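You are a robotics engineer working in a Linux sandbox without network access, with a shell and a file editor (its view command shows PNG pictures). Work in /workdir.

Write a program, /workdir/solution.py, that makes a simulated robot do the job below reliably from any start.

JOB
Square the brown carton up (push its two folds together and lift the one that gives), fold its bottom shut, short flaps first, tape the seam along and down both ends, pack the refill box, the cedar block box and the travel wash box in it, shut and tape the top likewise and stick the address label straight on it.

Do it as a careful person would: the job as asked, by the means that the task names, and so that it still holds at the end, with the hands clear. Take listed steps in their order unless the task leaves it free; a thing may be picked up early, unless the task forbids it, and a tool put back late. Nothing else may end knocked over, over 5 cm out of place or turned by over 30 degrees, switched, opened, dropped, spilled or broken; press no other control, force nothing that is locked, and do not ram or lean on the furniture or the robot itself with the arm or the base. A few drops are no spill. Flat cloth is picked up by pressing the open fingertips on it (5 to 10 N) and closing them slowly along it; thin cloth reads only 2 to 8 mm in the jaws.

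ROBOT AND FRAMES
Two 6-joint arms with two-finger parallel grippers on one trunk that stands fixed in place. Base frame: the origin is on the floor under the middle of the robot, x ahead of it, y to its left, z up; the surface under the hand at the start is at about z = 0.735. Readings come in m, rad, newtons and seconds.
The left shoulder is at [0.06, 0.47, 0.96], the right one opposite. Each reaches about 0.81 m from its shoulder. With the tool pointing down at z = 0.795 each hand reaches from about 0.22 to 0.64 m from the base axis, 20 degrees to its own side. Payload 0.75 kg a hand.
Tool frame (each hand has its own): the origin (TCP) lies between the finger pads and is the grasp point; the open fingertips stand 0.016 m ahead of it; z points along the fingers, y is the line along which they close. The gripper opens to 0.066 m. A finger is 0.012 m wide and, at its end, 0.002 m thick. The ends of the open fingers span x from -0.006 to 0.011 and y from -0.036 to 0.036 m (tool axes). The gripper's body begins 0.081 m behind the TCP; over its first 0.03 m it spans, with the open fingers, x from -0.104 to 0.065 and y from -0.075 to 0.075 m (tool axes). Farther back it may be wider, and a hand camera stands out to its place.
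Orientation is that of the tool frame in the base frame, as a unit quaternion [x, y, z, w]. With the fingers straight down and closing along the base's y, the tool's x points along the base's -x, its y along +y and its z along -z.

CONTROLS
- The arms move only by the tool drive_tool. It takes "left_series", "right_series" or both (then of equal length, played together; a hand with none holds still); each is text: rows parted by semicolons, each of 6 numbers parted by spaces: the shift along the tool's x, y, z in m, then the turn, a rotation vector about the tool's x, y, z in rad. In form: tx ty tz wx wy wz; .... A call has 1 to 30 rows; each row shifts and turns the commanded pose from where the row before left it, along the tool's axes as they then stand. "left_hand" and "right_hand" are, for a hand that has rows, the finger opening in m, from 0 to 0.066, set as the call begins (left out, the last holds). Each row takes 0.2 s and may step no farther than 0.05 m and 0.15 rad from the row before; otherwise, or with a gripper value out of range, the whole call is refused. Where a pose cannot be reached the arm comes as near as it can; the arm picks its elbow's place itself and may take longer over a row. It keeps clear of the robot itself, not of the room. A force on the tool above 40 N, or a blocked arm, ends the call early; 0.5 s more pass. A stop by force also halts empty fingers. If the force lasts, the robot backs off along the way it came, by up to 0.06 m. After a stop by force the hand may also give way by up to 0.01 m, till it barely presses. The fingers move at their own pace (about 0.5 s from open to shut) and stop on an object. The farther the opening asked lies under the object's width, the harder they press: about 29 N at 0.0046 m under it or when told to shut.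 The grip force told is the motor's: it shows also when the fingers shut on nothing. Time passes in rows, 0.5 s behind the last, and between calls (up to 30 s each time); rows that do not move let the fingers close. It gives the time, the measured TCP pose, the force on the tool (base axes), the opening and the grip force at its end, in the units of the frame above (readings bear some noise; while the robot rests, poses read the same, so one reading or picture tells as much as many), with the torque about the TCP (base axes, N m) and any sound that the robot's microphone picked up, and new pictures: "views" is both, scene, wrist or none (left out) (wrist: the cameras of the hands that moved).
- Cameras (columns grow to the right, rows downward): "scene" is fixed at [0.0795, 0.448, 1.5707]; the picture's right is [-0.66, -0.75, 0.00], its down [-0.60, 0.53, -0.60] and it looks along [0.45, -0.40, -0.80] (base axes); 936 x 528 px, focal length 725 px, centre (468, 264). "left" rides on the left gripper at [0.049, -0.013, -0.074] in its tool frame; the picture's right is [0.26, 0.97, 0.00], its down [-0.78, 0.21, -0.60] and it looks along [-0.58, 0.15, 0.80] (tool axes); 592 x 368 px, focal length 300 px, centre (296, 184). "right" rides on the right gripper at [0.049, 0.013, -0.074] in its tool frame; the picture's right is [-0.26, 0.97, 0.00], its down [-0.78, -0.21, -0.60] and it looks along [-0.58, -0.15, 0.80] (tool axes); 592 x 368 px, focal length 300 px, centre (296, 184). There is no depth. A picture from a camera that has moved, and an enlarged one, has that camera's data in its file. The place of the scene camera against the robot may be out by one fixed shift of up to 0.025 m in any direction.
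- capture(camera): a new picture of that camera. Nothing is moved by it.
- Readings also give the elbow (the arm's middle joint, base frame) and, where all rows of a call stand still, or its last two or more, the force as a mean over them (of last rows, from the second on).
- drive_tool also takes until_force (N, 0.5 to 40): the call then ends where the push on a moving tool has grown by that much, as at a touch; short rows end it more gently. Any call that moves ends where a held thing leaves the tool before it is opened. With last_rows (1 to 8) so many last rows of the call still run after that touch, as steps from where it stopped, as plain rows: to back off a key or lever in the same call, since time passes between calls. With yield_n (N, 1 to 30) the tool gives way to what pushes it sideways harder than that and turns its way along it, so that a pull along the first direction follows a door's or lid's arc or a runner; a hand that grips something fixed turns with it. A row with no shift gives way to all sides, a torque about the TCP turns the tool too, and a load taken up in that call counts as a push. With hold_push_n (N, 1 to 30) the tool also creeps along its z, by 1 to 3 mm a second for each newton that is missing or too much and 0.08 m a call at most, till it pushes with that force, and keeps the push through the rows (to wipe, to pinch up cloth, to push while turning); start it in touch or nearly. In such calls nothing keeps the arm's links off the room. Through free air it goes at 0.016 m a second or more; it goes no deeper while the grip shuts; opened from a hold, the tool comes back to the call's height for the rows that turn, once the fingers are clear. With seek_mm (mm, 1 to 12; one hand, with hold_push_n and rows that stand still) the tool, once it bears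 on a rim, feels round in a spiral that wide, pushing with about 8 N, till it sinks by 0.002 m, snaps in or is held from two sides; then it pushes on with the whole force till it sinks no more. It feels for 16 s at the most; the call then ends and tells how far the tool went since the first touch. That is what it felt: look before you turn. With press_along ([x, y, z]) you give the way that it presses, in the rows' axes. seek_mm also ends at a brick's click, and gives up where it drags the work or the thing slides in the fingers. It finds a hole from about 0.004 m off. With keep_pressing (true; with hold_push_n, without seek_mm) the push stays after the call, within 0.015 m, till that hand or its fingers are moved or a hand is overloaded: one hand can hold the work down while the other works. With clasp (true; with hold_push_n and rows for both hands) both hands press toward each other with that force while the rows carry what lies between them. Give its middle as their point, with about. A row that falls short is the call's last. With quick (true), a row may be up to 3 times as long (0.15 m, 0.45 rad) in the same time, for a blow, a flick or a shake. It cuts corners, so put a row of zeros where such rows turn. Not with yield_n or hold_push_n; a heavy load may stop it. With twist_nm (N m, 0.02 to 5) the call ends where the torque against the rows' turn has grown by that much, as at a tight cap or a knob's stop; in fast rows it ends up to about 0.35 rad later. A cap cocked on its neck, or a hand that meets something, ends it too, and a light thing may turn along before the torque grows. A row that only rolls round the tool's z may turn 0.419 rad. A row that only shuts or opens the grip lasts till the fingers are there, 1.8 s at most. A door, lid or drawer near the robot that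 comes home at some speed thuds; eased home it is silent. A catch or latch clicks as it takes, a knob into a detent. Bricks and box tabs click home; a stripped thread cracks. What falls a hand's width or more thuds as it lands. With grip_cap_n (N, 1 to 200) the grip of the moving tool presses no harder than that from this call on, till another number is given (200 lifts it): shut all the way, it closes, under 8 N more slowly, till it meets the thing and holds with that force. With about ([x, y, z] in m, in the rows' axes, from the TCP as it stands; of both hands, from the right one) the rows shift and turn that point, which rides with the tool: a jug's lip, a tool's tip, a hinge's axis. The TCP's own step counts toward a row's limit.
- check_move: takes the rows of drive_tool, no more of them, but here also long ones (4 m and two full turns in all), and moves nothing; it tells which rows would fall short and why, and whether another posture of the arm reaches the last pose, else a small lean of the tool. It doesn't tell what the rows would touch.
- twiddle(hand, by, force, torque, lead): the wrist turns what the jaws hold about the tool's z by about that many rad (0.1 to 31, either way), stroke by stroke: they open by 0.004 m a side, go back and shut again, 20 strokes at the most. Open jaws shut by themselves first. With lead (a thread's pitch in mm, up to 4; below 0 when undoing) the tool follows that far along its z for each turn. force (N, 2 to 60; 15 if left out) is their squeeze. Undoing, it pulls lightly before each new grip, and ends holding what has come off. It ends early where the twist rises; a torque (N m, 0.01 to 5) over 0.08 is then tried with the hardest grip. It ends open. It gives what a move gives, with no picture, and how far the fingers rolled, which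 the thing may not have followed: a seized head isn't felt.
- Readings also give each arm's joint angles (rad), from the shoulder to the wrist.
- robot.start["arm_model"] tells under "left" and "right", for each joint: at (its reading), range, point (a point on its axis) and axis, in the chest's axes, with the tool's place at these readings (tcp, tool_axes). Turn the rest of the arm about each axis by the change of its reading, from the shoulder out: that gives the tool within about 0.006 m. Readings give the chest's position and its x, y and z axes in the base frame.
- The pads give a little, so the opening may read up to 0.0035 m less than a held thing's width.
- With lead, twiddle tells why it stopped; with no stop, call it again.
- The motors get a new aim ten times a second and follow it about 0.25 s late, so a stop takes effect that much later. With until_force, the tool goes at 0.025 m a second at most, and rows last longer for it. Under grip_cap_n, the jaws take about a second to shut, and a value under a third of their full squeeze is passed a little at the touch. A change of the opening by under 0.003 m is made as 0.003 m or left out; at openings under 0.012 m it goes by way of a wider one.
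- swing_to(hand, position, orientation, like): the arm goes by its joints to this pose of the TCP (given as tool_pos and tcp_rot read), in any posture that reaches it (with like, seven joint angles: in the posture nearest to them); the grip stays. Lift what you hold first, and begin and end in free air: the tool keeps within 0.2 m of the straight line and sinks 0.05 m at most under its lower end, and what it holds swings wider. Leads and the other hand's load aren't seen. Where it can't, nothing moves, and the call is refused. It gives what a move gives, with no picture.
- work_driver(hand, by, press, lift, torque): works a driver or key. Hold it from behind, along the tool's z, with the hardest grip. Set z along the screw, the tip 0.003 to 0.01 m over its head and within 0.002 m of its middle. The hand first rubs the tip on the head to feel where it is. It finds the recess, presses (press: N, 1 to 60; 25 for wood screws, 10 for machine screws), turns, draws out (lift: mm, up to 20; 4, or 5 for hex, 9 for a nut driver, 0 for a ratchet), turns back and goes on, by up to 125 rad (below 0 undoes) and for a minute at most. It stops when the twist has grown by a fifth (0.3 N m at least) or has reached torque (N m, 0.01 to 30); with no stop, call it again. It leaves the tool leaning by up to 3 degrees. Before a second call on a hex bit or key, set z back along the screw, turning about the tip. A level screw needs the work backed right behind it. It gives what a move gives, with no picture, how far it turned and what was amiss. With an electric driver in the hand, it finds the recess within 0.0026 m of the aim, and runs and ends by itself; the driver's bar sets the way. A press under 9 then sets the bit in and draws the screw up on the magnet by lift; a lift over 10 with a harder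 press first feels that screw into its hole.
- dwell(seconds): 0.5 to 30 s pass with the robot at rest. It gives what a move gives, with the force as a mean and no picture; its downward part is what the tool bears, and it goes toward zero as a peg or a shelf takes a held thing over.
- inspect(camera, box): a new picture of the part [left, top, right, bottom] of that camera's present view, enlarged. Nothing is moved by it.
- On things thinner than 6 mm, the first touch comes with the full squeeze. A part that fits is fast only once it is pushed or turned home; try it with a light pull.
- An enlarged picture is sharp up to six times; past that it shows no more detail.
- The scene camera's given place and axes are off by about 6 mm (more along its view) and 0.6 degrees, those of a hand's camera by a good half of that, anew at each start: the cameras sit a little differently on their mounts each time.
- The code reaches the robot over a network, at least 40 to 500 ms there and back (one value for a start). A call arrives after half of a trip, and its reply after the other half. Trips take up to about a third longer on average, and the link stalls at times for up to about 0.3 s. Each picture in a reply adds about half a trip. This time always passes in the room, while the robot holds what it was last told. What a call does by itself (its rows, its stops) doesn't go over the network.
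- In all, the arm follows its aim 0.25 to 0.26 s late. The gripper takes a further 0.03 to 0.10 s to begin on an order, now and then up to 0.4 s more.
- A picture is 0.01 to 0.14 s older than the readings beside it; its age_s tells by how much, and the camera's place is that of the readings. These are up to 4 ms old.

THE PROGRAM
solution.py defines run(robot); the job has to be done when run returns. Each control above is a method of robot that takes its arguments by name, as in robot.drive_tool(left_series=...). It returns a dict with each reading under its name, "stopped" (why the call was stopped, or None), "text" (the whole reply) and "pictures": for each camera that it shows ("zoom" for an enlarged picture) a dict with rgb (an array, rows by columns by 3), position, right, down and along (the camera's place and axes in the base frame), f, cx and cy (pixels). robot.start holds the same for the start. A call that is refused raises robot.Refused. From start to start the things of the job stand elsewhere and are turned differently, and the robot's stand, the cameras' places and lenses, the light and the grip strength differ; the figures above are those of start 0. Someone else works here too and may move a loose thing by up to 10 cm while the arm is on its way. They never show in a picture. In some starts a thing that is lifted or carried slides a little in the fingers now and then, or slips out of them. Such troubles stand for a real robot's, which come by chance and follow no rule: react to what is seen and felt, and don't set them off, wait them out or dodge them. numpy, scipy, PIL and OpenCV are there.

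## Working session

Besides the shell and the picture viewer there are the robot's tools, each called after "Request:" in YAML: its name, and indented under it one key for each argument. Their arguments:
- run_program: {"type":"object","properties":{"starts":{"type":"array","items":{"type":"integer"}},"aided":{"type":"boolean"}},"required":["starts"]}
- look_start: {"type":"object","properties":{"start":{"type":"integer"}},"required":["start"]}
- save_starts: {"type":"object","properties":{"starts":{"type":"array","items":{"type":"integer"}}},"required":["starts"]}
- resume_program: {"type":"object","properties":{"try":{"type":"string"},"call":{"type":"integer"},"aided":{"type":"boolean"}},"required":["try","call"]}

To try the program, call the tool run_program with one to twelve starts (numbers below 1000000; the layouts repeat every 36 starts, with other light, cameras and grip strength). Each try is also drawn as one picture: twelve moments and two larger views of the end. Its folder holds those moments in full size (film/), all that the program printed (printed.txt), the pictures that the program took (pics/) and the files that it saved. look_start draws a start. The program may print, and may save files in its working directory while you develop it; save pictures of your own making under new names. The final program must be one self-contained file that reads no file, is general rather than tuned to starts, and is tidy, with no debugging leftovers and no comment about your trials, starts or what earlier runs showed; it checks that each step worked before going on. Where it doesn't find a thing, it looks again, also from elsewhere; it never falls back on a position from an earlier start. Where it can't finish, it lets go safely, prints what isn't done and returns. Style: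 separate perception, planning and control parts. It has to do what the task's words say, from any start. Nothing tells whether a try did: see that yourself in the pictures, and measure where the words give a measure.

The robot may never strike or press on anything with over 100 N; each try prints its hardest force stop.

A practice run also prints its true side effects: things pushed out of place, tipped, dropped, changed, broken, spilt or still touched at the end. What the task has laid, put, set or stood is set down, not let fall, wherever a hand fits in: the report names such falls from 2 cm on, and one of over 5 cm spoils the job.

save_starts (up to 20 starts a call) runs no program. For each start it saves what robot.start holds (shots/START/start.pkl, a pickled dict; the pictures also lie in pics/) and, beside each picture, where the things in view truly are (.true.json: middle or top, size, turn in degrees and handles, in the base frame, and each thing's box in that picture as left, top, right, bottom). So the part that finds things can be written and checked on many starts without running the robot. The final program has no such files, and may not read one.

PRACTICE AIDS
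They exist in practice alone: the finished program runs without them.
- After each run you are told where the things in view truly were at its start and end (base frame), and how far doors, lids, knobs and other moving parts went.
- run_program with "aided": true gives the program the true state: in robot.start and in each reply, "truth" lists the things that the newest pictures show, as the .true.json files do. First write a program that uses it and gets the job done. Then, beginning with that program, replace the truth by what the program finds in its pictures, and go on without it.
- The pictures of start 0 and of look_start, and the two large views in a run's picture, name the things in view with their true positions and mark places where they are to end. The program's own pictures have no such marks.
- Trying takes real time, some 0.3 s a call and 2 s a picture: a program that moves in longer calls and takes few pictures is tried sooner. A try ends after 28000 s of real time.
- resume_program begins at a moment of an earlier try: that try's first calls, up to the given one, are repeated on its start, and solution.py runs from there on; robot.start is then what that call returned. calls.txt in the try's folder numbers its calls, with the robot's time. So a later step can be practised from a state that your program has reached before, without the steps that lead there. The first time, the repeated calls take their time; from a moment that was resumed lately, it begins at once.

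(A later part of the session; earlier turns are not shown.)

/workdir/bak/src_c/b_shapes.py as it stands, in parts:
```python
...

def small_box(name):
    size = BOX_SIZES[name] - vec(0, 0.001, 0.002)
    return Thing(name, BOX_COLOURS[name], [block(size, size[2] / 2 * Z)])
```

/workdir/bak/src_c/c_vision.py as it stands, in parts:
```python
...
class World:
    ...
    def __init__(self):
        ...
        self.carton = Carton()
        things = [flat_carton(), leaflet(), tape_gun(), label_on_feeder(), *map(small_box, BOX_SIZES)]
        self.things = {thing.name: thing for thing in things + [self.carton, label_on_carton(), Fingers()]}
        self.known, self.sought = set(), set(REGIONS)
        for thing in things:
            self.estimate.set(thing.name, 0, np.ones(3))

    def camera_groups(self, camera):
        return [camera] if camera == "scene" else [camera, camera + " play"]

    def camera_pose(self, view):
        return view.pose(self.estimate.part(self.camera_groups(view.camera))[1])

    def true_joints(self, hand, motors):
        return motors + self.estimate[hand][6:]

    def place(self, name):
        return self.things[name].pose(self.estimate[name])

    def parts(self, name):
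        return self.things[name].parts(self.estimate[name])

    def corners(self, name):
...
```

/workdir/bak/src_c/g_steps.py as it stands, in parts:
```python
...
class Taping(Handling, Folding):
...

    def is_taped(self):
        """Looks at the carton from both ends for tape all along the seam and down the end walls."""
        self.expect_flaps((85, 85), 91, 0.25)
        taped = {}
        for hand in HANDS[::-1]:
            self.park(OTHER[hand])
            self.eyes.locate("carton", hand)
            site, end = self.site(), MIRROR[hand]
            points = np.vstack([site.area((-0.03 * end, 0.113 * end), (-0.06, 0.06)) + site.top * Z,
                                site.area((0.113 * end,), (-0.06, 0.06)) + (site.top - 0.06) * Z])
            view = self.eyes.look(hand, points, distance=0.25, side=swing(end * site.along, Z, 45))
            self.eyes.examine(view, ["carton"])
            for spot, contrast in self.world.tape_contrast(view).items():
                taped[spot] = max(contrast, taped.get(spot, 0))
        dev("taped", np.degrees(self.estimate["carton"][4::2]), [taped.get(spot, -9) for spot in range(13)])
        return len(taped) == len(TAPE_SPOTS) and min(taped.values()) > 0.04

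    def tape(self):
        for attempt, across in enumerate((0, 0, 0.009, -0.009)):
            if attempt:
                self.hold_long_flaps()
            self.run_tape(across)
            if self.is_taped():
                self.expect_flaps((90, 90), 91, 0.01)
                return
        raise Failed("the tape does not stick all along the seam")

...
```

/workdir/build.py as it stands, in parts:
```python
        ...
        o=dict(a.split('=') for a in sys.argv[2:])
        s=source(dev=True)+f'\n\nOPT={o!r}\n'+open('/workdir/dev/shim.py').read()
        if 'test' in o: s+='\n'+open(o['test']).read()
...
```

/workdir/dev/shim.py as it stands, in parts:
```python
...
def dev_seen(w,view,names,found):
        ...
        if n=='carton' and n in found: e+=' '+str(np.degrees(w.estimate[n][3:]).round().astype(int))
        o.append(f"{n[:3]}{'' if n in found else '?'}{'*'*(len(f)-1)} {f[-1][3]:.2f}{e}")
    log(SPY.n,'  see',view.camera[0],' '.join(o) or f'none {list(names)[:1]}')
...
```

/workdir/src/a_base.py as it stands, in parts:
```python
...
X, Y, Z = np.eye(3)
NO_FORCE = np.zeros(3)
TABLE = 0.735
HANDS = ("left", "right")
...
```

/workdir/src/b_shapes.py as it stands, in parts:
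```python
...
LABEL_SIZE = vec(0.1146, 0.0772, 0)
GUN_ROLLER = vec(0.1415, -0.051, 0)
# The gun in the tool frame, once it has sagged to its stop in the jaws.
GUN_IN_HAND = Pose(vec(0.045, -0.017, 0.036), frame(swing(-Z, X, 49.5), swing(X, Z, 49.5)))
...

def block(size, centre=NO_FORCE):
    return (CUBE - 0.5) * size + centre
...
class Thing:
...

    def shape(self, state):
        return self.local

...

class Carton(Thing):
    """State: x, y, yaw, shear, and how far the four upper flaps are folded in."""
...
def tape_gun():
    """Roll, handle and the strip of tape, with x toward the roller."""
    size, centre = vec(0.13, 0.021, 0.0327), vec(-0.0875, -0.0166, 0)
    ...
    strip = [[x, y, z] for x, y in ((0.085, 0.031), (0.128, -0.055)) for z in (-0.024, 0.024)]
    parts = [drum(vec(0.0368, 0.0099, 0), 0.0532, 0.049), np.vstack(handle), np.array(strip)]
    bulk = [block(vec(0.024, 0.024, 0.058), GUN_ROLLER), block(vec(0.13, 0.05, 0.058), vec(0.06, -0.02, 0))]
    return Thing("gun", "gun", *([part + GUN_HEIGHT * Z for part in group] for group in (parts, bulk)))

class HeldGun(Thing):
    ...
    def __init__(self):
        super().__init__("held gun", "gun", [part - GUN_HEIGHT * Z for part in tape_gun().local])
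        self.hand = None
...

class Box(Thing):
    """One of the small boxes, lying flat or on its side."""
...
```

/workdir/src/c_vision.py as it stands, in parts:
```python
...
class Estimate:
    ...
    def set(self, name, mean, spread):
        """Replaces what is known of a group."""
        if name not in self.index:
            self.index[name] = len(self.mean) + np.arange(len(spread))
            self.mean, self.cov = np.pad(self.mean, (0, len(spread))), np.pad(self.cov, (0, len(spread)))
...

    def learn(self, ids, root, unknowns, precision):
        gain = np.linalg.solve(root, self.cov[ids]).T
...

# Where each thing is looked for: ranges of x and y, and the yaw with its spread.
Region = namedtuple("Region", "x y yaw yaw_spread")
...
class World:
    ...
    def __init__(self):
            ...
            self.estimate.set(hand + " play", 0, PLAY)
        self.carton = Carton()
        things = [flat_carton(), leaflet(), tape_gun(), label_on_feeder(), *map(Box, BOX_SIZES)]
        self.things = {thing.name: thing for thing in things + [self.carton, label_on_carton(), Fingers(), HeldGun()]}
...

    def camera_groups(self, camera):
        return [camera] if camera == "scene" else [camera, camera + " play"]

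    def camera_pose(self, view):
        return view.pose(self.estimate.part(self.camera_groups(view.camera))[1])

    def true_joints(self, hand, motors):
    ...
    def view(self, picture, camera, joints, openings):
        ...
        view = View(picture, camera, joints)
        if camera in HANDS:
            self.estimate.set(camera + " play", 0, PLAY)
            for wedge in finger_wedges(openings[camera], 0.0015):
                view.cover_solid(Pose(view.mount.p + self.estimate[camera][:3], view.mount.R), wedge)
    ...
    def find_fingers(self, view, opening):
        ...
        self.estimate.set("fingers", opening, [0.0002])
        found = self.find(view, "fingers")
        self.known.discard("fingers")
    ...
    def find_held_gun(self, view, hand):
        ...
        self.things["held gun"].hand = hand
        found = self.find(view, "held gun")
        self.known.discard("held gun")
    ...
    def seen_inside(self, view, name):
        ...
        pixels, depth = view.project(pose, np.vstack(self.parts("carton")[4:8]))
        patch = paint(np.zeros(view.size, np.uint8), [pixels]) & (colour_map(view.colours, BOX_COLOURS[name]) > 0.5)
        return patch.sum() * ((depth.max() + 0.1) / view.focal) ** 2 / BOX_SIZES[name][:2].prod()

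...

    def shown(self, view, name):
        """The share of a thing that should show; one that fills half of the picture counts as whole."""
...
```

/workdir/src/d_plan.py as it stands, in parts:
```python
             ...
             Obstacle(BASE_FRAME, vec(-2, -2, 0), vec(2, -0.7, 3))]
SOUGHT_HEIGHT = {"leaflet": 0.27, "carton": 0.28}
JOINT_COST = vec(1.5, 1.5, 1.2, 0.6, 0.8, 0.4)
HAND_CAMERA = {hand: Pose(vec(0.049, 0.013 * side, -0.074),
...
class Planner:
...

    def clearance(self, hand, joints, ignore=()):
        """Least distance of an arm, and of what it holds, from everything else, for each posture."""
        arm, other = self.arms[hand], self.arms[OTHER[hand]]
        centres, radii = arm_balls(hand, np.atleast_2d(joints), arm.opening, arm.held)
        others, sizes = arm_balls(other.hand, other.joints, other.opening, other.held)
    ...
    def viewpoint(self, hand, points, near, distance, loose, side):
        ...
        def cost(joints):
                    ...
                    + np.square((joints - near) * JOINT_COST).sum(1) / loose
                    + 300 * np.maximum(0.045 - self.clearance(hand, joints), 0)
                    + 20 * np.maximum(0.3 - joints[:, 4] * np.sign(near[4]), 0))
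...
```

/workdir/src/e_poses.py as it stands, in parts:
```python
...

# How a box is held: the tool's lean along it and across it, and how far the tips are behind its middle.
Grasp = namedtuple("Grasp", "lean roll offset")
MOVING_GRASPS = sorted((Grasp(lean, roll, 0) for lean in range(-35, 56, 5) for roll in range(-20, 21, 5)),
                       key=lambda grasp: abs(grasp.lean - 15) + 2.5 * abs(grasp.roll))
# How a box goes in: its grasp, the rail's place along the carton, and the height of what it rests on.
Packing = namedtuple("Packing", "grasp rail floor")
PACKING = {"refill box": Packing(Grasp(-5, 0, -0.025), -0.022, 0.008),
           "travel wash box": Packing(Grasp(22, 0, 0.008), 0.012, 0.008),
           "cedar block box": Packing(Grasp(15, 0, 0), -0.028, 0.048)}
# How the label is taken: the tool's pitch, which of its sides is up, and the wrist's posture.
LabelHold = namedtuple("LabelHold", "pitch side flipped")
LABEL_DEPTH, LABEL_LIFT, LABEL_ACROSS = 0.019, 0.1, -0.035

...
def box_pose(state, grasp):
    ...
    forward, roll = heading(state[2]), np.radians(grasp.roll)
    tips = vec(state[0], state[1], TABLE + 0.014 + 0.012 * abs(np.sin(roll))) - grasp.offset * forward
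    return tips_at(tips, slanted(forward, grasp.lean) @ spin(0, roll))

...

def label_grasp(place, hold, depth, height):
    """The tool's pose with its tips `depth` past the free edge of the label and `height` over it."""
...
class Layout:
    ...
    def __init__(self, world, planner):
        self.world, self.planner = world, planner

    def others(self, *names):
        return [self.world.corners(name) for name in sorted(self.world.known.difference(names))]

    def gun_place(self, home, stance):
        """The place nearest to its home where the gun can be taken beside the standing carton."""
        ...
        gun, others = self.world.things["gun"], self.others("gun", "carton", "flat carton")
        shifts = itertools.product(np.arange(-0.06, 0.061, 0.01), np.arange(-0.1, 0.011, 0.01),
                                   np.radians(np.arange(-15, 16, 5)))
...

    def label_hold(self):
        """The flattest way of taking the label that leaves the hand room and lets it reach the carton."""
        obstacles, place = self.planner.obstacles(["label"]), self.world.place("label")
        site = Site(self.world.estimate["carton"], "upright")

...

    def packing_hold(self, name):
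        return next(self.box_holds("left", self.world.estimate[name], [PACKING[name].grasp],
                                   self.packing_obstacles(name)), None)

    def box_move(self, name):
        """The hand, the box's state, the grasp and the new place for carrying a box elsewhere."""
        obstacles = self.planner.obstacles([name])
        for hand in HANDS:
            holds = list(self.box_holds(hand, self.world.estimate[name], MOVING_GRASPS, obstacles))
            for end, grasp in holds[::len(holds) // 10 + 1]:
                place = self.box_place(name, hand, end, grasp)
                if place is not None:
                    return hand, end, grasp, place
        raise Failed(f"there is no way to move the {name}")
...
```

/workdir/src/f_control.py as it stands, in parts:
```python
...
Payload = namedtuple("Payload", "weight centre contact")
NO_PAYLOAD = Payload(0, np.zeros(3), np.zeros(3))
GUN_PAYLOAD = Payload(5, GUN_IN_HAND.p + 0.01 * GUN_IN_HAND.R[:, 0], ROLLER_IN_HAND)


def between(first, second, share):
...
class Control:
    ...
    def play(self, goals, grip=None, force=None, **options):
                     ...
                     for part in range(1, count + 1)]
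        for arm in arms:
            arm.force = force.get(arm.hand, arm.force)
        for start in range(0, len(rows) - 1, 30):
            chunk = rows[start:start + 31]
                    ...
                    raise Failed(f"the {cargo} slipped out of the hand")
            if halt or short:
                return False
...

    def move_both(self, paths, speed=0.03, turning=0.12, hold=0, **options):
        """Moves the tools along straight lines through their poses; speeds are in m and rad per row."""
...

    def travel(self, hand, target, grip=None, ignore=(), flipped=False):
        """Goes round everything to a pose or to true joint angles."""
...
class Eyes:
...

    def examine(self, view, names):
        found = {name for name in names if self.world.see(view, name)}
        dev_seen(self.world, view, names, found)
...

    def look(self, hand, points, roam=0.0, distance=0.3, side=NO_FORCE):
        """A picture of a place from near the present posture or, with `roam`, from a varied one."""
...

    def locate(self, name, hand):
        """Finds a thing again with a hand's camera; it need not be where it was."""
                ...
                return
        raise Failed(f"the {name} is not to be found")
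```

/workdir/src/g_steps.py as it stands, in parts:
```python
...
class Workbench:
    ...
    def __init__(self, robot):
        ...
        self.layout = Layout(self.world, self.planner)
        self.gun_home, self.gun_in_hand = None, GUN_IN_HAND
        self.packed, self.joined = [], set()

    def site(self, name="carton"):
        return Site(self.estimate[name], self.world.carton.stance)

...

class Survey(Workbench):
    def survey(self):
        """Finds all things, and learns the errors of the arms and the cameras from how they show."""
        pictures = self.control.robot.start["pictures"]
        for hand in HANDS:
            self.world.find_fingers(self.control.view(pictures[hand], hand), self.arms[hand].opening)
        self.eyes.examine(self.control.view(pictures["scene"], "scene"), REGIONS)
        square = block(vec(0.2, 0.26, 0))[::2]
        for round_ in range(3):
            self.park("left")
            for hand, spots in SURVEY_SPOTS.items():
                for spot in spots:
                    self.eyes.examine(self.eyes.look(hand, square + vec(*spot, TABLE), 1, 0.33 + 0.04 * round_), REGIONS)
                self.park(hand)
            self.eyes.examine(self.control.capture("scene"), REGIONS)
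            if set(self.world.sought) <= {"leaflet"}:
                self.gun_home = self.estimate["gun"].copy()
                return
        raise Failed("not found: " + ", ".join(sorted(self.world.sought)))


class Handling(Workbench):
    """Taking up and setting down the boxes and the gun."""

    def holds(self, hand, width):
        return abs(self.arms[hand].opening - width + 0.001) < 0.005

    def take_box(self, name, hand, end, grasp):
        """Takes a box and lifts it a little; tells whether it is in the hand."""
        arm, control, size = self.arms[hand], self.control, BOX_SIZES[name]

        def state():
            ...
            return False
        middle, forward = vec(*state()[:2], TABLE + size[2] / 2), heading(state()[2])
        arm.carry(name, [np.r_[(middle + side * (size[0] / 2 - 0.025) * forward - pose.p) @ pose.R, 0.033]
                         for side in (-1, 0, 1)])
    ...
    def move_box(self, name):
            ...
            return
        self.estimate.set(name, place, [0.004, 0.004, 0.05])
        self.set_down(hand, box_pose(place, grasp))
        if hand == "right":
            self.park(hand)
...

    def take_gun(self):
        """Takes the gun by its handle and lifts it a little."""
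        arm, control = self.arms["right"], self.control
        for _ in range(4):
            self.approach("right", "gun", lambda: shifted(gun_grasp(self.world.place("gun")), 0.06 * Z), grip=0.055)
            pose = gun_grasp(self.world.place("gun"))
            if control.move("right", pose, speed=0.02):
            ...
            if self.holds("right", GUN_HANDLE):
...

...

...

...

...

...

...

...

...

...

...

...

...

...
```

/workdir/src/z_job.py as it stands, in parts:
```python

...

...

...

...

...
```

```bash
cd /workdir && for s in 3 7; do d=$(ls -d runs/090_start$s); grep -n -A14 " label " $d/log.txt | head -24 | cut -c1-150; done; ls runs/090_start7/pics | tail -12; ls runs/090_start3/pics | tail -14; grep -h "after" runs/090_*/log.txt | cut -c1-220 | head; grep -i -h "gun" runs/086_start21/*.txt | tail -3 | cut -c1-400
```

```text
309:804 label 28 1 0 0.0 28 
310-805   zoom
311-807 peeled 0.0 27.9 
312-808   zoom
313-811   see l car 0.74(7 3 0) [92 90 91 90 91]
314-819   zoom
315-823   zoom
316-841   see l none ['stuck label']
317-842   see s stu 1.00
318-845   see l none ['stuck label']
319-846   see s stu 1.00
320-849   see l none ['stuck label']
321-850   see s stu 1.00
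322-853   see l none ['stuck label']
323-854   see s stu 1.00
--
326:=== 12 stick the label on done: call 858 t 1345 cpu 4
327-=== 13 take the hands clear done: call 860 t 1352 cpu 0
403:991 label 28 1 1 0.3 21.5 
404-992   zoom
405-994 peeled 0.3 21.4 
406-995   zoom
407-999   see r lab?* 0.47
408-1000   see s lab?* 0.28
409-1003   see r lab?* 0.68
410-1004   see s lab?* 0.32
411-1007   see r lab? 0.02
412-1008   see s lab? 0.16
413-1011   see r lab?** 0.20
414-1012   see s lab? 0.39
415-1015   see r lab* 0.56(147 179 -41)
416-1018   see r lab? 0.00
417-   !! 1019 right hand out of reach, approached as far as the arm can: row 5 (row 5: the arm can't take that pose from this posture; short by 0.003
--
429:TROUBLE 1045 step 12 the label is not to be found ['stick_label', 'take_label', 'approach', 'locate']
430-1049   after C[0.311, -0.073, 0.802] y146 t90 []
431-1052   see r none ['carton']
432-1053   see s car 0.94 [92 90 91 90 91]
433-1056   see r car 0.86(-3 -0 0) [93 90 91 90 91]
434-1060   see l car 0.68 [93 90 91 90 91]
435-1064   see r none ['carton']
436-1065   see s car 0.94 [92 90 91 90 91]
917_left.json
917_left.png
921_left.json
921_left.png
928_left.json
928_left.png
929_zoom.json
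929_zoom.png
930_scene.json
930_scene.png
993_scene.json
993_scene.png
893_scene.json
893_scene.png
896_left.json
896_left.png
897_scene.json
897_scene.png
900_left.json
900_left.png
901_scene.json
901_scene.png
904_left.json
904_left.png
905_scene.json
905_scene.png
361   after  [('red tape gun', [0.316, -0.387, 0.764], -84.0, 0)]
373   after C[0.311, -0.104, 0.876] y-35 t90 [('red tape gun', [0.316, -0.387, 0.764], -84.0, 0)]
385   after C[0.311, -0.104, 0.876] y-35 t90 [('red tape gun', [0.316, -0.387, 0.764], -84.0, 0)]
397   after C[0.311, -0.104, 0.876] y-35 t90 [('red tape gun', [0.316, -0.387, 0.764], -84.0, 0)]
409   after C[0.311, -0.104, 0.876] y-35 t90 [('red tape gun', [0.316, -0.387, 0.764], -84.0, 0)]
331   after C[0.295, -0.092, 0.876] y-34 t90 []
388   after C[0.291, -0.091, 0.876] y-34 t90 []
444   after C[0.288, -0.089, 0.876] y-34 t90 []
535   after C[0.298, -0.096, 0.876] y-33 t90 []
592   after C[0.295, -0.092, 0.876] y-33 t90 []
279 gun 21.7 [1.5 1.3 1.9] 
FAILED 6 tape the bottom Failed('the tape gun slipped out of the hand') 
FAILED 6 tape the bottom Failed('the tape gun slipped out of the hand')
```

```bash
cd /workdir && python3 - <<'E'
import re,glob,collections,numpy as np
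D=collections.defaultdict(list)
for f in glob.glob('runs/090_*/log.txt'):
    sv=True
    for l in open(f):
        if l.startswith('=== 0'): sv=False
        m=re.match(r'\d+\s+see (\w) (.*)',l)
        if m:
            for n,q,s in re.findall(r'([a-z]{3})(\??)\**\s(\d\.\d\d)',m.group(2)):
                if not q: D[(sv,m.group(1)=='s',n)].append(float(s))
for k in sorted(D): print(k,len(D[k]),np.percentile(D[k],[5,25,50,75]).round(2),'>=.8: %.2f'%np.mean(np.array(D[k])>=.8))
E
```

```text
(False, False, 'car') 623 [0.68 0.8  0.86 0.92] >=.8: 0.75
(False, False, 'ced') 20 [0.9  0.99 1.   1.  ] >=.8: 1.00
(False, False, 'fla') 67 [0.62 0.83 0.89 0.95] >=.8: 0.82
(False, False, 'gun') 54 [0.67 0.74 0.76 0.81] >=.8: 0.30
(False, False, 'hel') 60 [0.42 0.64 0.74 0.81] >=.8: 0.28
(False, False, 'lab') 9 [0.73 1.   1.   1.  ] >=.8: 0.89
(False, False, 'ref') 21 [0.71 0.91 0.96 1.  ] >=.8: 0.90
(False, False, 'stu') 7 [0.78 0.84 0.97 1.  ] >=.8: 0.86
(False, False, 'tra') 25 [0.69 0.94 1.   1.  ] >=.8: 0.84
(False, True, 'car') 48 [0.77 0.89 0.92 0.94] >=.8: 0.90
(False, True, 'stu') 10 [0.77 0.78 0.99 1.  ] >=.8: 0.70
(True, False, 'ced') 45 [0.58 0.69 0.8  0.94] >=.8: 0.51
(True, False, 'fla') 59 [0.82 0.92 0.97 0.99] >=.8: 0.97
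(True, False, 'gun') 54 [0.64 0.74 0.83 0.89] >=.8: 0.63
(True, False, 'lab') 55 [0.65 0.98 1.   1.  ] >=.8: 0.82
(True, False, 'lea') 75 [0.66 0.84 0.94 1.  ] >=.8: 0.81
(True, False, 'ref') 24 [0.59 0.73 0.84 0.91] >=.8: 0.62
(True, False, 'tra') 32 [0.57 0.64 0.75 0.83] >=.8: 0.31
(True, True, 'ced') 16 [0.7  0.82 0.96 1.  ] >=.8: 0.81
(True, True, 'fla') 22 [0.87 0.92 0.96 0.98] >=.8: 1.00
(True, True, 'gun') 15 [0.79 0.83 0.85 0.9 ] >=.8: 0.87
(True, True, 'lab') 17 [0.66 1.   1.   1.  ] >=.8: 0.82
(True, True, 'lea') 23 [0.96 1.   1.   1.  ] >=.8: 1.00
(True, True, 'ref') 15 [0.62 0.78 0.88 0.93] >=.8: 0.67
(True, True, 'tra') 17 [0.58 0.64 0.72 0.77] >=.8: 0.24
```

```bash
cd /workdir && ls runs/090_start3/pics | grep png | tail -22 | tr '\n' ' '; cd runs/090_start3/pics; python3 /workdir/tmp/sheet.py /workdir/tmp/s1.png 3 520 $(ls *.png | tail -18 | grep -v scene | head -9)
```

```text
824_right.png 827_right.png 831_left.png 834_left.png 837_right.png 840_right.png 849_zoom.png 851_zoom.png 854_zoom.png 857_left.png 865_zoom.png 869_zoom.png 888_left.png 889_scene.png 892_left.png 893_scene.png 896_left.png 897_scene.png 900_left.png 901_scene.png 904_left.png 905_scene.png 
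```

View /workdir/tmp/s1.png

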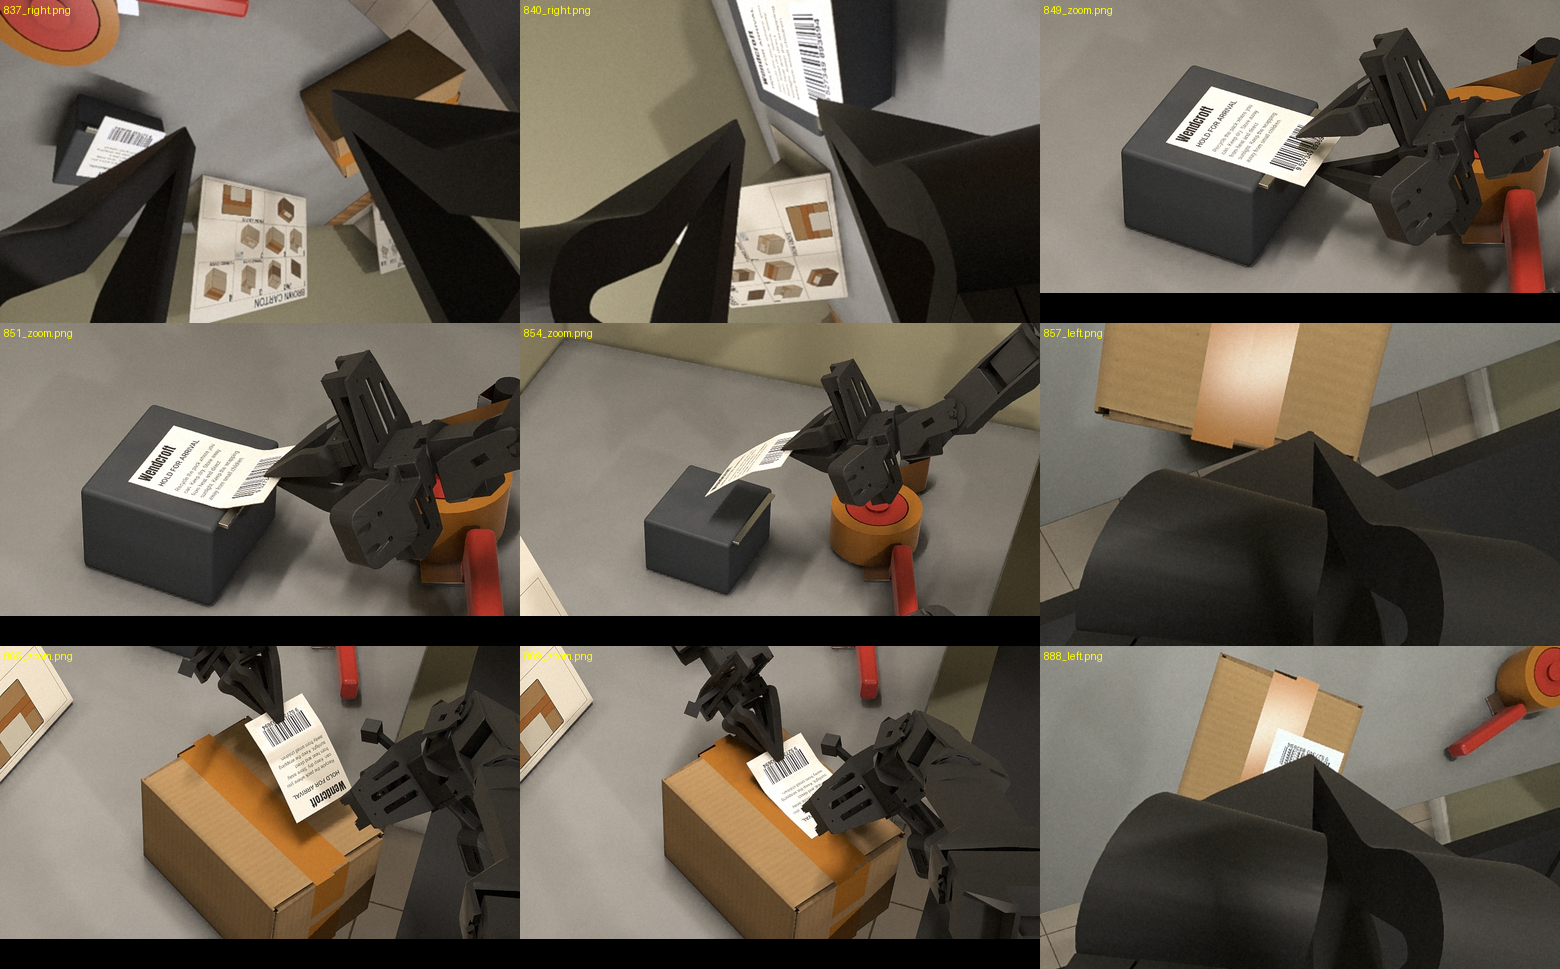

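```bash
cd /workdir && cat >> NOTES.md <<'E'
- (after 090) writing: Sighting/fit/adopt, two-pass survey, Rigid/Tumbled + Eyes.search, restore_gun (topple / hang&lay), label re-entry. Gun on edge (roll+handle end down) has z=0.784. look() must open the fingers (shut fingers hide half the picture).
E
cat > tmp/e1.py <<'E'
exec(open('/workdir/tmp/ed.py').read())
# ---------------- shapes
B='b_shapes.py'
swap(B,'class Carton(Thing):','    def shape(self, state):\n        shear','''class Rigid(Thing):
    """A thing that can fall, given about its middle. It lies in one of its `rests`, or tilted and raised from it."""

    def __init__(self, name, colour, body, rests, rest=0, tilt=ZERO, rise=0.0):
        self.body, self.rests, self.rest, self.rise = body, rests, rest, rise
        self.level = not (rise or tilt.any())
        self.attitude = turn(tilt) @ rests[rest]
        self.height = rise - min((part @ rests[rest][2]).min() for group in body for part in group)
        super().__init__(name, colour, *([part @ self.attitude.T + self.height * Z for part in group] for group in body))

    def resting(self, *how):
        return Rigid(self.name, self.colour, self.body, self.rests, *how)

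    def own_axes(self, state):
        p, rotation = self.pose(state)
        return Pose(p + self.height * Z, rotation @ self.attitude)

    def after_fall(self, state):
        """The shapes that it may then have, each with a first guess of its state and the spread of that."""
        return [(Tumbled(self, rest), vec(0, 0, yaw, 0, 0, 0), vec(0, 0, 0.5, 0.2, 0.2, 0.012))
                for rest in range(len(self.rests)) for yaw in state[2] + np.arange(4) * np.pi / 2]


class Tumbled(Thing):
    """A rigid thing that may lean or lie on something. State: x, y, yaw, two tilts and a rise."""

    def __init__(self, rigid, rest):
        super().__init__(rigid.name, rigid.colour, ())
        self.rigid, self.rest = rigid, rest

    def shape(self, state):
        return self.rigid.resting(self.rest, vec(*state[3:5], 0), state[5]).local

    def at_rest(self, state):
        if np.hypot(*state[3:5]) < 0.15 and state[5] < 0.006:
            return self.rigid.resting(self.rest)
        return self.rigid.resting(self.rest, vec(*state[3:5], 0), max(state[5], 0))


class Carton(Thing):
    """State: x, y, yaw, shear, and how far the four upper flaps are folded in."""

    def __init__(self, stance="lying"):
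        super().__init__("carton", "card", ())
        self.stance = stance

    def after_fall(self, state):
        yaws = (state[2], (state[2] + np.radians(-35)) / 2, np.radians(-35))
        return [(Carton(stance), np.r_[0, 0, yaw, state[3:]], vec(0, 0, 0.3, 0.15, 0.02, 0.02, 0.02, 0.02))
                for stance in ("lying", "bottom up") for yaw in yaws]

    def at_rest(self, state):
        return self

''')
sub(B,'''    return Thing("gun", "gun", *([part + GUN_HEIGHT * Z for part in group] for group in (parts, bulk)))''',
'''    on_edge = [spin(0, -np.pi / 2) @ spin(2, np.radians(-20.8)), spin(0, np.pi / 2) @ spin(2, np.radians(6.7))]
    return Rigid("gun", "gun", (parts, bulk), [np.eye(3), spin(0, np.pi), *on_edge])''')
sub(B,'''[part - GUN_HEIGHT * Z for part in tape_gun().local])''','''tape_gun().body[0])''')
sub(B,'''    """Roll, handle and the strip of tape, with x toward the roller."""''','''    """Roll, handle and the strip of tape, with x toward the roller. It rests on a side or on an edge."""''')
sub(B,'''parts = [drum(vec(0.0368, 0.0099, 0), 0.0532, 0.049)''','''parts = [drum(GUN_ROLL, 0.0532, 0.049)''')
sub(B,'GUN_ROLLER = vec(0.1415, -0.051, 0)\n','GUN_ROLL, GUN_ROLLER = vec(0.0368, 0.0099, 0), vec(0.1415, -0.051, 0)\n')
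swap(B,'class Box(Thing):',None,'''def small_box(name):
    """It rests flat or on its side."""
    body = [block(BOX_SIZES[name] - vec(0, 0.001, 0.002))], []
    return Rigid(name, BOX_COLOURS[name], body, [np.eye(3), spin(0, np.pi / 2)])


''')
sub(B,'def block(size, centre=NO_FORCE):','def block(size, centre=ZERO):')
sub('a_base.py','NO_FORCE = np.zeros(3)\n','ZERO = NO_FORCE = np.zeros(3)\n')

# ---------------- vision
C='c_vision.py'
sub(C,'''        if name not in self.index:
            self.index''','''        if len(self.index.get(name, ())) != len(spread):
            self.index''')
swap(C,'    def learn(self, ids','# Where each thing','''    def learned(self, ids, root, unknowns, precision):
        """A copy that has taken up a fit of some of the unknowns."""
        gain, other = np.linalg.solve(root, self.cov[ids]).T, copy.deepcopy(self)
        other.mean += gain @ unknowns
        other.cov -= gain @ (np.eye(len(ids)) - np.linalg.inv(precision)) @ gain.T
        return other


# A thing in a picture: the share of its outline that is found there, and the estimate that would follow.
Sighting = namedtuple("Sighting", "share thing estimate")
NOT_SEEN = Sighting(0, None, None)
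FAIR, GOOD = 0.55, 0.8
''')
swap(C,'        self.carton = Carton()\n','    def camera_groups','''        things = [flat_carton(), leaflet(), tape_gun(), label_on_feeder(), *map(small_box, BOX_SIZES)]
        self.things = {thing.name: thing for thing in [*things, Carton(), label_on_carton(), Fingers(), HeldGun()]}
        self.known, self.sought, self.fallen = set(), dict(REGIONS), {}
        for thing in things:
            self.estimate.set(thing.name, 0, np.ones(3))

    @property
    def carton(self):
        return self.things["carton"]

    def lose(self, name, point):
        """Takes up that a thing has fallen from about this point."""
        self.known.discard(name)
        self.fallen[name] = flat(point) + TABLE * Z
        self.sought[name] = Region(point[0] + vec(-0.3, 0.3), point[1] + vec(-0.3, 0.3), 0, 0)

    def stop_seeking(self, name):
        self.sought.pop(name, None)
        self.fallen.pop(name, None)

''')
sub(C,'''    def camera_pose(self, view):
        return view.pose(self.estimate.part(self.camera_groups(view.camera))[1])
''','''    def camera_pose(self, view, estimate=None):
        return view.pose((estimate or self.estimate).part(self.camera_groups(view.camera))[1])

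    def forget_play(self, view, estimate=None):
        """Takes up that a picture is from another posture than the one before."""
        if view.camera in HANDS:
            (estimate or self.estimate).set(view.camera + " play", 0, PLAY)
''')
sub(C,'''        if camera in HANDS:
            self.estimate.set(camera + " play", 0, PLAY)
''','''        self.forget_play(view)
        if camera in HANDS:
''')
swap(C,'    def shown(self, view, name):',None,'''    def shown(self, view, thing, estimate):
        """The share of a thing that should show; one that fills half of the picture counts as whole."""
        pose = self.camera_pose(view, estimate)
        projected = [view.project(pose, part) for part in thing.parts(estimate[thing.name])]
        outlines = [pixels for pixels, depth in projected if depth.max() > View.NEAR]
        if not outlines:
            return 0
        whole, *areas = (cv2.contourArea(cv2.convexHull(pixels.astype(np.float32)))
                         for pixels in [np.vstack(outlines), *outlines])
        free = paint(np.zeros(view.size, np.uint8), outlines) & (view.robot == 0) & ~self.in_front(view, thing.name)
        return free.sum() / max(min(whole, sum(areas), 0.5 * free.size), 1)

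    def fit(self, view, thing, estimate):
        """Fits a thing to a picture near where an estimate has it."""
        ids, mean, root = estimate.part(self.camera_groups(view.camera) + [thing.name])
        fit = Fit(view, thing, mean, root, len(ids) - len(estimate[thing.name]), self.in_front(view, thing.name))
        unknowns, precision, share = fit.refine(fit.search(self.random))
        dev_fit(self, thing.name, fit, unknowns, share)
        if unknowns @ unknowns > 30:
            return NOT_SEEN
        return Sighting(share, thing, estimate.learned(ids, root, unknowns, precision))

    def patches(self, view, thing, height, region):
        """Where the pixels of a thing's colour lie that no known thing explains, if they are at this height."""
        pose, taken = self.camera_pose(view), np.zeros(view.size, np.uint8)
        for other in self.known - {thing.name}:
            paint(taken, [view.project(pose, part)[0] for part in self.parts(other)])
        mask = (colour_map(view.colours, thing.colour) > 0.5) & (cv2.dilate(taken, np.ones((7, 7))) == 0)
        rows, columns = np.nonzero(cv2.morphologyEx(mask.astype(np.uint8), cv2.MORPH_OPEN, np.ones((2, 2))))
        rays = np.c_[(np.c_[columns, rows] - view.centre) / view.focal, np.ones(len(rows))] @ pose.R.T
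        rays = rays[rays[:, 2] < -0.1]
        points = pose.p + rays * ((TABLE + height - pose.p[2]) / rays[:, 2:])
        low, high = np.c_[region.x, region.y]
        return points[((points[:, :2] > low) & (points[:, :2] < high)).all(1)]

    def discover(self, view, thing, region, state, spread):
        """Looks for a thing anywhere in a region, starting from the largest patches of its colour."""
        corners, best = np.vstack(thing.shape(state)), NOT_SEEN
        middle, size = corners.mean(0), np.ptp(corners, axis=0).max()
        points = self.patches(view, thing, middle[2], region)
        for _ in range(3):
            if len(points) < 30 or best.share > 0.7:
                break
            some = points[::len(points) // 400 + 1]
            seed = some[np.argmax((np.linalg.norm(some - some[:, None], axis=-1) < 0.45 * size).sum(1))]
            near = np.linalg.norm(points - seed, axis=1) < 0.6 * size
            estimate, origin = copy.deepcopy(self.estimate), points[near].mean(0) - spin(2, state[2]) @ middle
            estimate.set(thing.name, np.r_[origin[:2], state[2:]], np.r_[[0.01 + 0.15 * size] * 2, spread[2:]])
            sighting = self.fit(view, thing, estimate)
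            if sighting.share > best.share and self.shown(view, thing, sighting.estimate) > 0.5:
                best = sighting
            points = points[~near]
        return best

    def adopt(self, sighting, least=FAIR):
        """Learns from a sighting if it is good enough; tells whether it is."""
        if sighting.share < least:
            return False
        self.estimate.mean, self.estimate.cov = sighting.estimate.mean, sighting.estimate.cov
        self.known.add(sighting.thing.name)
        self.stop_seeking(sighting.thing.name)
        return True

    def see(self, view, name, least=FAIR, may_have_moved=True):
        """Finds a thing where it is expected, or else anywhere near; tells whether it was found."""
        thing, near = self.things[name], NOT_SEEN
        state, spread = self.estimate[name], self.estimate.spread(name)
        if name in self.known:
            shown = self.shown(view, thing, self.estimate)
            if shown > 0.25:
                near = self.fit(view, thing, self.estimate)
            if shown < 0.5 or not may_have_moved or near.share > (FAIR if name == "carton" else 0.72):
                return self.adopt(near, least)
        region = self.sought.get(name) or Region(state[0] + vec(-0.2, 0.2), state[1] + vec(-0.2, 0.2), state[2], 0.4)
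        state[2], spread[2] = region.yaw, region.yaw_spread
        rival = self.discover(view, thing, region, state, spread)
        return self.adopt(rival if near.share < FAIR or rival.share > near.share + 0.15 else near, least)

    def guesses(self, view, name):
        """The likeliest ways in which a fallen thing lies, by one picture."""
        found = [self.discover(view, thing, self.sought[name], state, spread)
                 for thing, state, spread in self.things[name].after_fall(self.estimate[name])]
        return sorted((guess for guess in found if guess.share > 0.4), key=lambda guess: -guess.share)[:6]

    def weigh(self, view, guesses):
        """Tries guesses on one more picture; each one's share becomes a sum over the pictures."""
        weighed = []
        for share, thing, estimate in guesses:
            self.forget_play(view, estimate)
            sighting = self.fit(view, thing, estimate)
            weighed.append(Sighting(share + sighting.share, thing, sighting.estimate if sighting.share > 0.4 else estimate))
        return sorted(weighed, key=lambda guess: -guess.share)

    def accept(self, guess):
        """Takes up how a fallen thing lies, and nothing else that the guess would teach."""
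        name = guess.thing.name
        size = len(self.estimate[name])
        self.things[name] = guess.thing.at_rest(guess.estimate[name])
        self.estimate.set(name, guess.estimate[name][:size], guess.estimate.spread(name)[:size] + 0.003)
        self.known.add(name)
        self.stop_seeking(name)


''')
sub(C,'found = self.find(view, "fingers")','found = self.adopt(self.fit(view, self.things["fingers"], self.estimate))')
sub(C,'found = self.find(view, "held gun")','found = self.adopt(self.fit(view, self.things["held gun"], self.estimate))')
sub(C,'''        patch = paint(np.zeros(view.size, np.uint8), [pixels]) & (colour_map(view.colours, BOX_COLOURS[name]) > 0.5)
''','''        like = colour_map(view.colours, BOX_COLOURS[name]) > 0.5
        patch = paint(np.zeros(view.size, np.uint8), [pixels]) & like
''')
sub('d_plan.py','SOUGHT_HEIGHT = {"leaflet": 0.27, "carton": 0.28}','SOUGHT_HEIGHT = {"leaflet": 0.27, "carton": 0.28, "gun": 0.11}')

# ---------------- control
F='f_control.py'
swap(F,'''            for arm in arms:
                cargo = arm.cargo''','            if halt or short:','''            for arm in arms:
                self.check_hold(arm, "left the tool" in halt)
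''')
sub(F,'''    def move_both(self, paths''','''    def check_hold(self, arm, in_doubt):
        """Fails if the fingers have shut on nothing where they held a thing."""
        cargo = arm.cargo
        if not cargo or arm.width < 0.001:
            return
        if in_doubt:
            still = "; ".join(["0 0 0 0 0 0"] * 4)
            self.call("drive_tool", views="none", **{arm.hand + "_series": still, arm.hand + "_hand": 0})
        if arm.opening < max(arm.width - 0.012, 0.4 * arm.width):
            self.world.lose(cargo, arm.tips)
            arm.carry(None)
            raise Failed(f"the {cargo} slipped out of the hand")

    def move_both(self, paths''')
sub(F,'''    def travel(self, hand, target''','''    def lower_onto(self, hand, pose):
        """Lowers a tool to a pose in short steps, but only until what it holds comes to rest on something."""
        arm = self.arms[hand]
        start, least = arm.aim, np.inf
        for share in np.linspace(0, 1, step_count(start, pose, 0.003, 0.05) + 1)[1:]:
            self.move(hand, between(start, pose, share))
            lag = arm.pose.p[2] - arm.aim.p[2]
            least = min(least, lag)
            if lag > least + 0.003:
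                self.shift(hand, lag * Z)
                return

    def travel(self, hand, target''')
sub(F,'''    def examine(self, view, names):
        found = {name for name in names if self.world.see(view, name)}''','''    def examine(self, view, names, **options):
        found = {name for name in names if self.world.see(view, name, **options)}''')
swap(F,'    def look(self, hand','    def locate(','''    def look(self, hand, points, roam=0.0, distance=0.3, side=ZERO):
        """A picture of a place from near the present posture or, with `roam`, from a varied one."""
        arm = self.control.arms[hand]
        near, narrow = arm.joints, arm.opening < 0.05 and not arm.cargo
        if roam or side.any() or near[4] < 0:
            tips = flat(0.6 * points.mean(0) + 0.4 * SHOULDER[hand]) + 1.02 * Z
            near = postures(hand, Pose(tips, DOWN))[0]
            near = near + roam * self.random.uniform(-1, 1, 6) * vec(0.3, 0.3, 0.4, 1.2, 0.6, 2)
        near = np.clip(near, JOINT_LOW + 0.3, JOINT_HIGH - 0.3)
        near[4] = max(near[4], 0.3)
        loose = 1 + roam + 3 * side.any()
        self.control.travel(hand, self.planner.viewpoint(hand, points, near, distance, loose, side))
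        self.control.stay([hand], 1 + 2 * narrow, grip={hand: WIDE_OPEN} if narrow else None)
        return self.control.capture(hand)

''')
sub(F,'''        raise Failed(f"the {name} is not to be found")

''','''        raise Failed(f"the {name} is not to be found")

    def search(self, name):
        """Looks for a thing that has fallen, and from three more sides at how it lies; tells whether it was found."""
        for attempt in range(9):
            spot = self.world.fallen[name] + 0.05 * min(attempt, 3) * heading(2.4 * attempt)
            spot[0] = np.clip(spot[0], 0.26, 0.65)
            hand = "left" if spot[1] > -0.03 else "right"
            self.control.travel(OTHER[hand], PARKED[OTHER[hand]])
            view = self.look(hand, TABLE_PATCH + spot, 1, 0.38)
            guesses = self.world.guesses(view, name)
            dev_guess(self.world, view, guesses)
            if not guesses:
                continue
            for slew in (0, 1.3, -1.3):
                corners = guesses[0].thing.corners(guesses[0].estimate[name])
                side = swing(Z, heading(bearing(SHOULDER[hand] - corners.mean(0)) + slew), 35)
                view = self.look(hand, corners[::len(corners) // 24 + 1], distance=0.3, side=side)
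                guesses = self.world.weigh(view, guesses)
                dev_guess(self.world, view, guesses)
            if guesses[0].share > 4 * 0.45:
                self.world.accept(guesses[0])
                return True
        return False

''')
sub('d_plan.py','''        arm, other = self.arms[hand], self.arms[OTHER[hand]]
        centres, radii = arm_balls(hand, np.atleast_2d(joints), arm.opening, arm.held)''','''        arm, other = self.arms[hand], self.arms[OTHER[hand]]
        centres, radii = arm_balls(hand, np.atleast_2d(joints), opening or arm.opening, arm.held)''')
sub('d_plan.py','def clearance(self, hand, joints, ignore=()):','def clearance(self, hand, joints, ignore=(), opening=None):')
sub('d_plan.py','0.045 - self.clearance(hand, joints), 0)','0.045 - self.clearance(hand, joints, opening=WIDE_OPEN), 0)')
sub('d_plan.py','JOINT_COST = vec','TABLE_PATCH = block(vec(0.2, 0.26, 0))[::2]\nJOINT_COST = vec')

# ---------------- poses
P='e_poses.py'
swap(P,'# How a box is held:','MOVING_GRASPS','''# How the gun is held by the end of its handle, so that it can hang: the tool's lean, and which way it faces.
Hang = namedtuple("Hang", "lean side")
HANG_POINT, HANG_LENGTH = vec(-0.122, -0.017, 0), 0.2755

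# How a box is held: the tool's lean along it and across it, how far the tips are behind its middle, and its rise.
Grasp = namedtuple("Grasp", "lean roll offset rise", defaults=(0,))
''')
sub(P,'''    tips = vec(state[0], state[1], TABLE + 0.014 + 0.012 * abs(np.sin(roll))) - grasp.offset * forward
''','''    tips = vec(state[0], state[1], TABLE + 0.014 + 0.012 * abs(np.sin(roll)) + grasp.rise) - grasp.offset * forward
''')
sub(P,'''def label_grasp(''','''def hang_grasp(gun, hold, raised=0):
    """The tool's pose on the end of the handle of a gun with these axes, which is raised about its other end."""
    forward = unit(flat(gun.R[:, 0]))
    arc = HANG_LENGTH * (swing(-forward, Z, raised) + forward) + GUN_HEIGHT * (swing(Z, forward, raised) - Z)
    return Pose(gun.p + gun.R @ HANG_POINT + arc, frame(swing(-Z, forward, hold.lean), hold.side * forward))


def label_grasp(''')
swap(P,'    def gun_place(self','        shifts = itertools','''    def gun_place(self, home):
        """The place nearest to its home where the gun can be taken beside the standing carton."""
        stance = "upright" if self.world.carton.stance == "upright" else "bottom up"
        obstacles = self.planner.obstacles(["gun", "carton"]) + [Site(WORK_SPOT[stance], stance).solid()]
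        gun, others = tape_gun(), self.others("gun", "carton", "flat carton")
''')
sub(P,'''    def label_hold(self):
        """The flattest''','''    def can_take_gun(self):
        """Whether the gun lies so that it can be taken in the way in which it is used."""
        gun, pose = self.world.things["gun"], gun_grasp(self.world.place("gun"))
        return gun.level and gun.rest == 0 and all(
            self.planner.can_take("right", shifted(pose, lift * Z), 0.055, self.planner.obstacles(["gun"])[1:], 0.008)
            for lift in (0, 0.06, 0.17))

    def hang_holds(self, place):
        """The hold for lifting the fallen gun by its handle's end, the lift, and the hold for laying it at a place."""
        obstacles, gun = self.planner.obstacles(["gun"]), self.world.things["gun"]
        here, there = gun.own_axes(self.estimate["gun"]), tape_gun().own_axes(place)
        leans, inward = (0, 15, -15, 30, -30, 45, -45), unit(flat(SHOULDER["right"] - here.p))

        def free(poses):
            joints = np.array([postures("right", pose)[0] for pose in poses])
            return np.abs(np.diff(joints, axis=0)).max() < 1.5 and all(
                self.planner.can_take("right", pose, 0.05, obstacles) for pose in poses)

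        for pull, lean, side in itertools.product((0, 0.08, 0.16), leans, (1, -1)):
            take, lift = Hang(lean, side), 0.34 * Z + pull * inward
            if free([shifted(hang_grasp(here, take), share * lift) for share in np.linspace(0, 1, 5)]):
                for lay in (Hang(lean, side * np.sign(here.R[2, 2])) for lean in leans):
                    if free([shifted(hang_grasp(there, lay, 90), 0.05 * Z)]
                            + [hang_grasp(there, lay, angle) for angle in range(90, -1, -18)]):
                        return take, lift, lay
        raise Failed("the tape gun lies out of reach")

    def toppling(self):
        """The hand, and its poses, for pushing the gun over from its edge; onto its proper side if there is room."""
        gun = self.world.things["gun"].own_axes(self.estimate["gun"])
        obstacles, top = self.planner.obstacles(["gun"]), gun.p + gun.R @ GUN_ROLL + 0.028 * Z
        for side, hand, lean in itertools.product((-1, 1), HANDS[::-1], (0, 15, 30, 45)):
            way = side * unit(flat(gun.R[:, 2]))
            orientation = slanted(unit(flat(top - SHOULDER[hand])), lean)
            poses = [tips_at(top + along * way + lift * Z, orientation)
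                     for along, lift in ((-0.06, 0.08), (-0.06, 0), (0.035, 0), (0.02, 0.08))]
            if all(self.planner.can_take(hand, pose, 0, obstacles) for pose in poses) and all(
                    footprint_gap(self.world.corners("gun") + 0.07 * way, other) > 0 for other in self.others("gun")):
                return hand, poses
        raise Failed("the tape gun stands where it cannot be pushed over")

    def label_hold(self):
        """The flattest''')
sub(P,'''        self.world, self.planner = world, planner

    def others''','''        self.world, self.estimate, self.planner = world, world.estimate, planner

    def others''')
sub(P,'self.world.estimate[','self.estimate[',0)
sub(P,'''    def packing_hold(self, name):
        return next(self.box_holds("left", self.estimate[name], [PACKING[name].grasp],
                                   self.packing_obstacles(name)), None)
''','''    def packing_hold(self, name):
        grasps = [PACKING[name].grasp] * self.world.things[name].level
        return next(self.box_holds("left", self.estimate[name], grasps, self.packing_obstacles(name)), None)
''')
sub(P,'''        obstacles = self.planner.obstacles([name])
        for hand in HANDS:
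            holds = list(self.box_holds(hand, self.estimate[name], MOVING_GRASPS, obstacles))
            for end, grasp in holds[::len(holds) // 10 + 1]:
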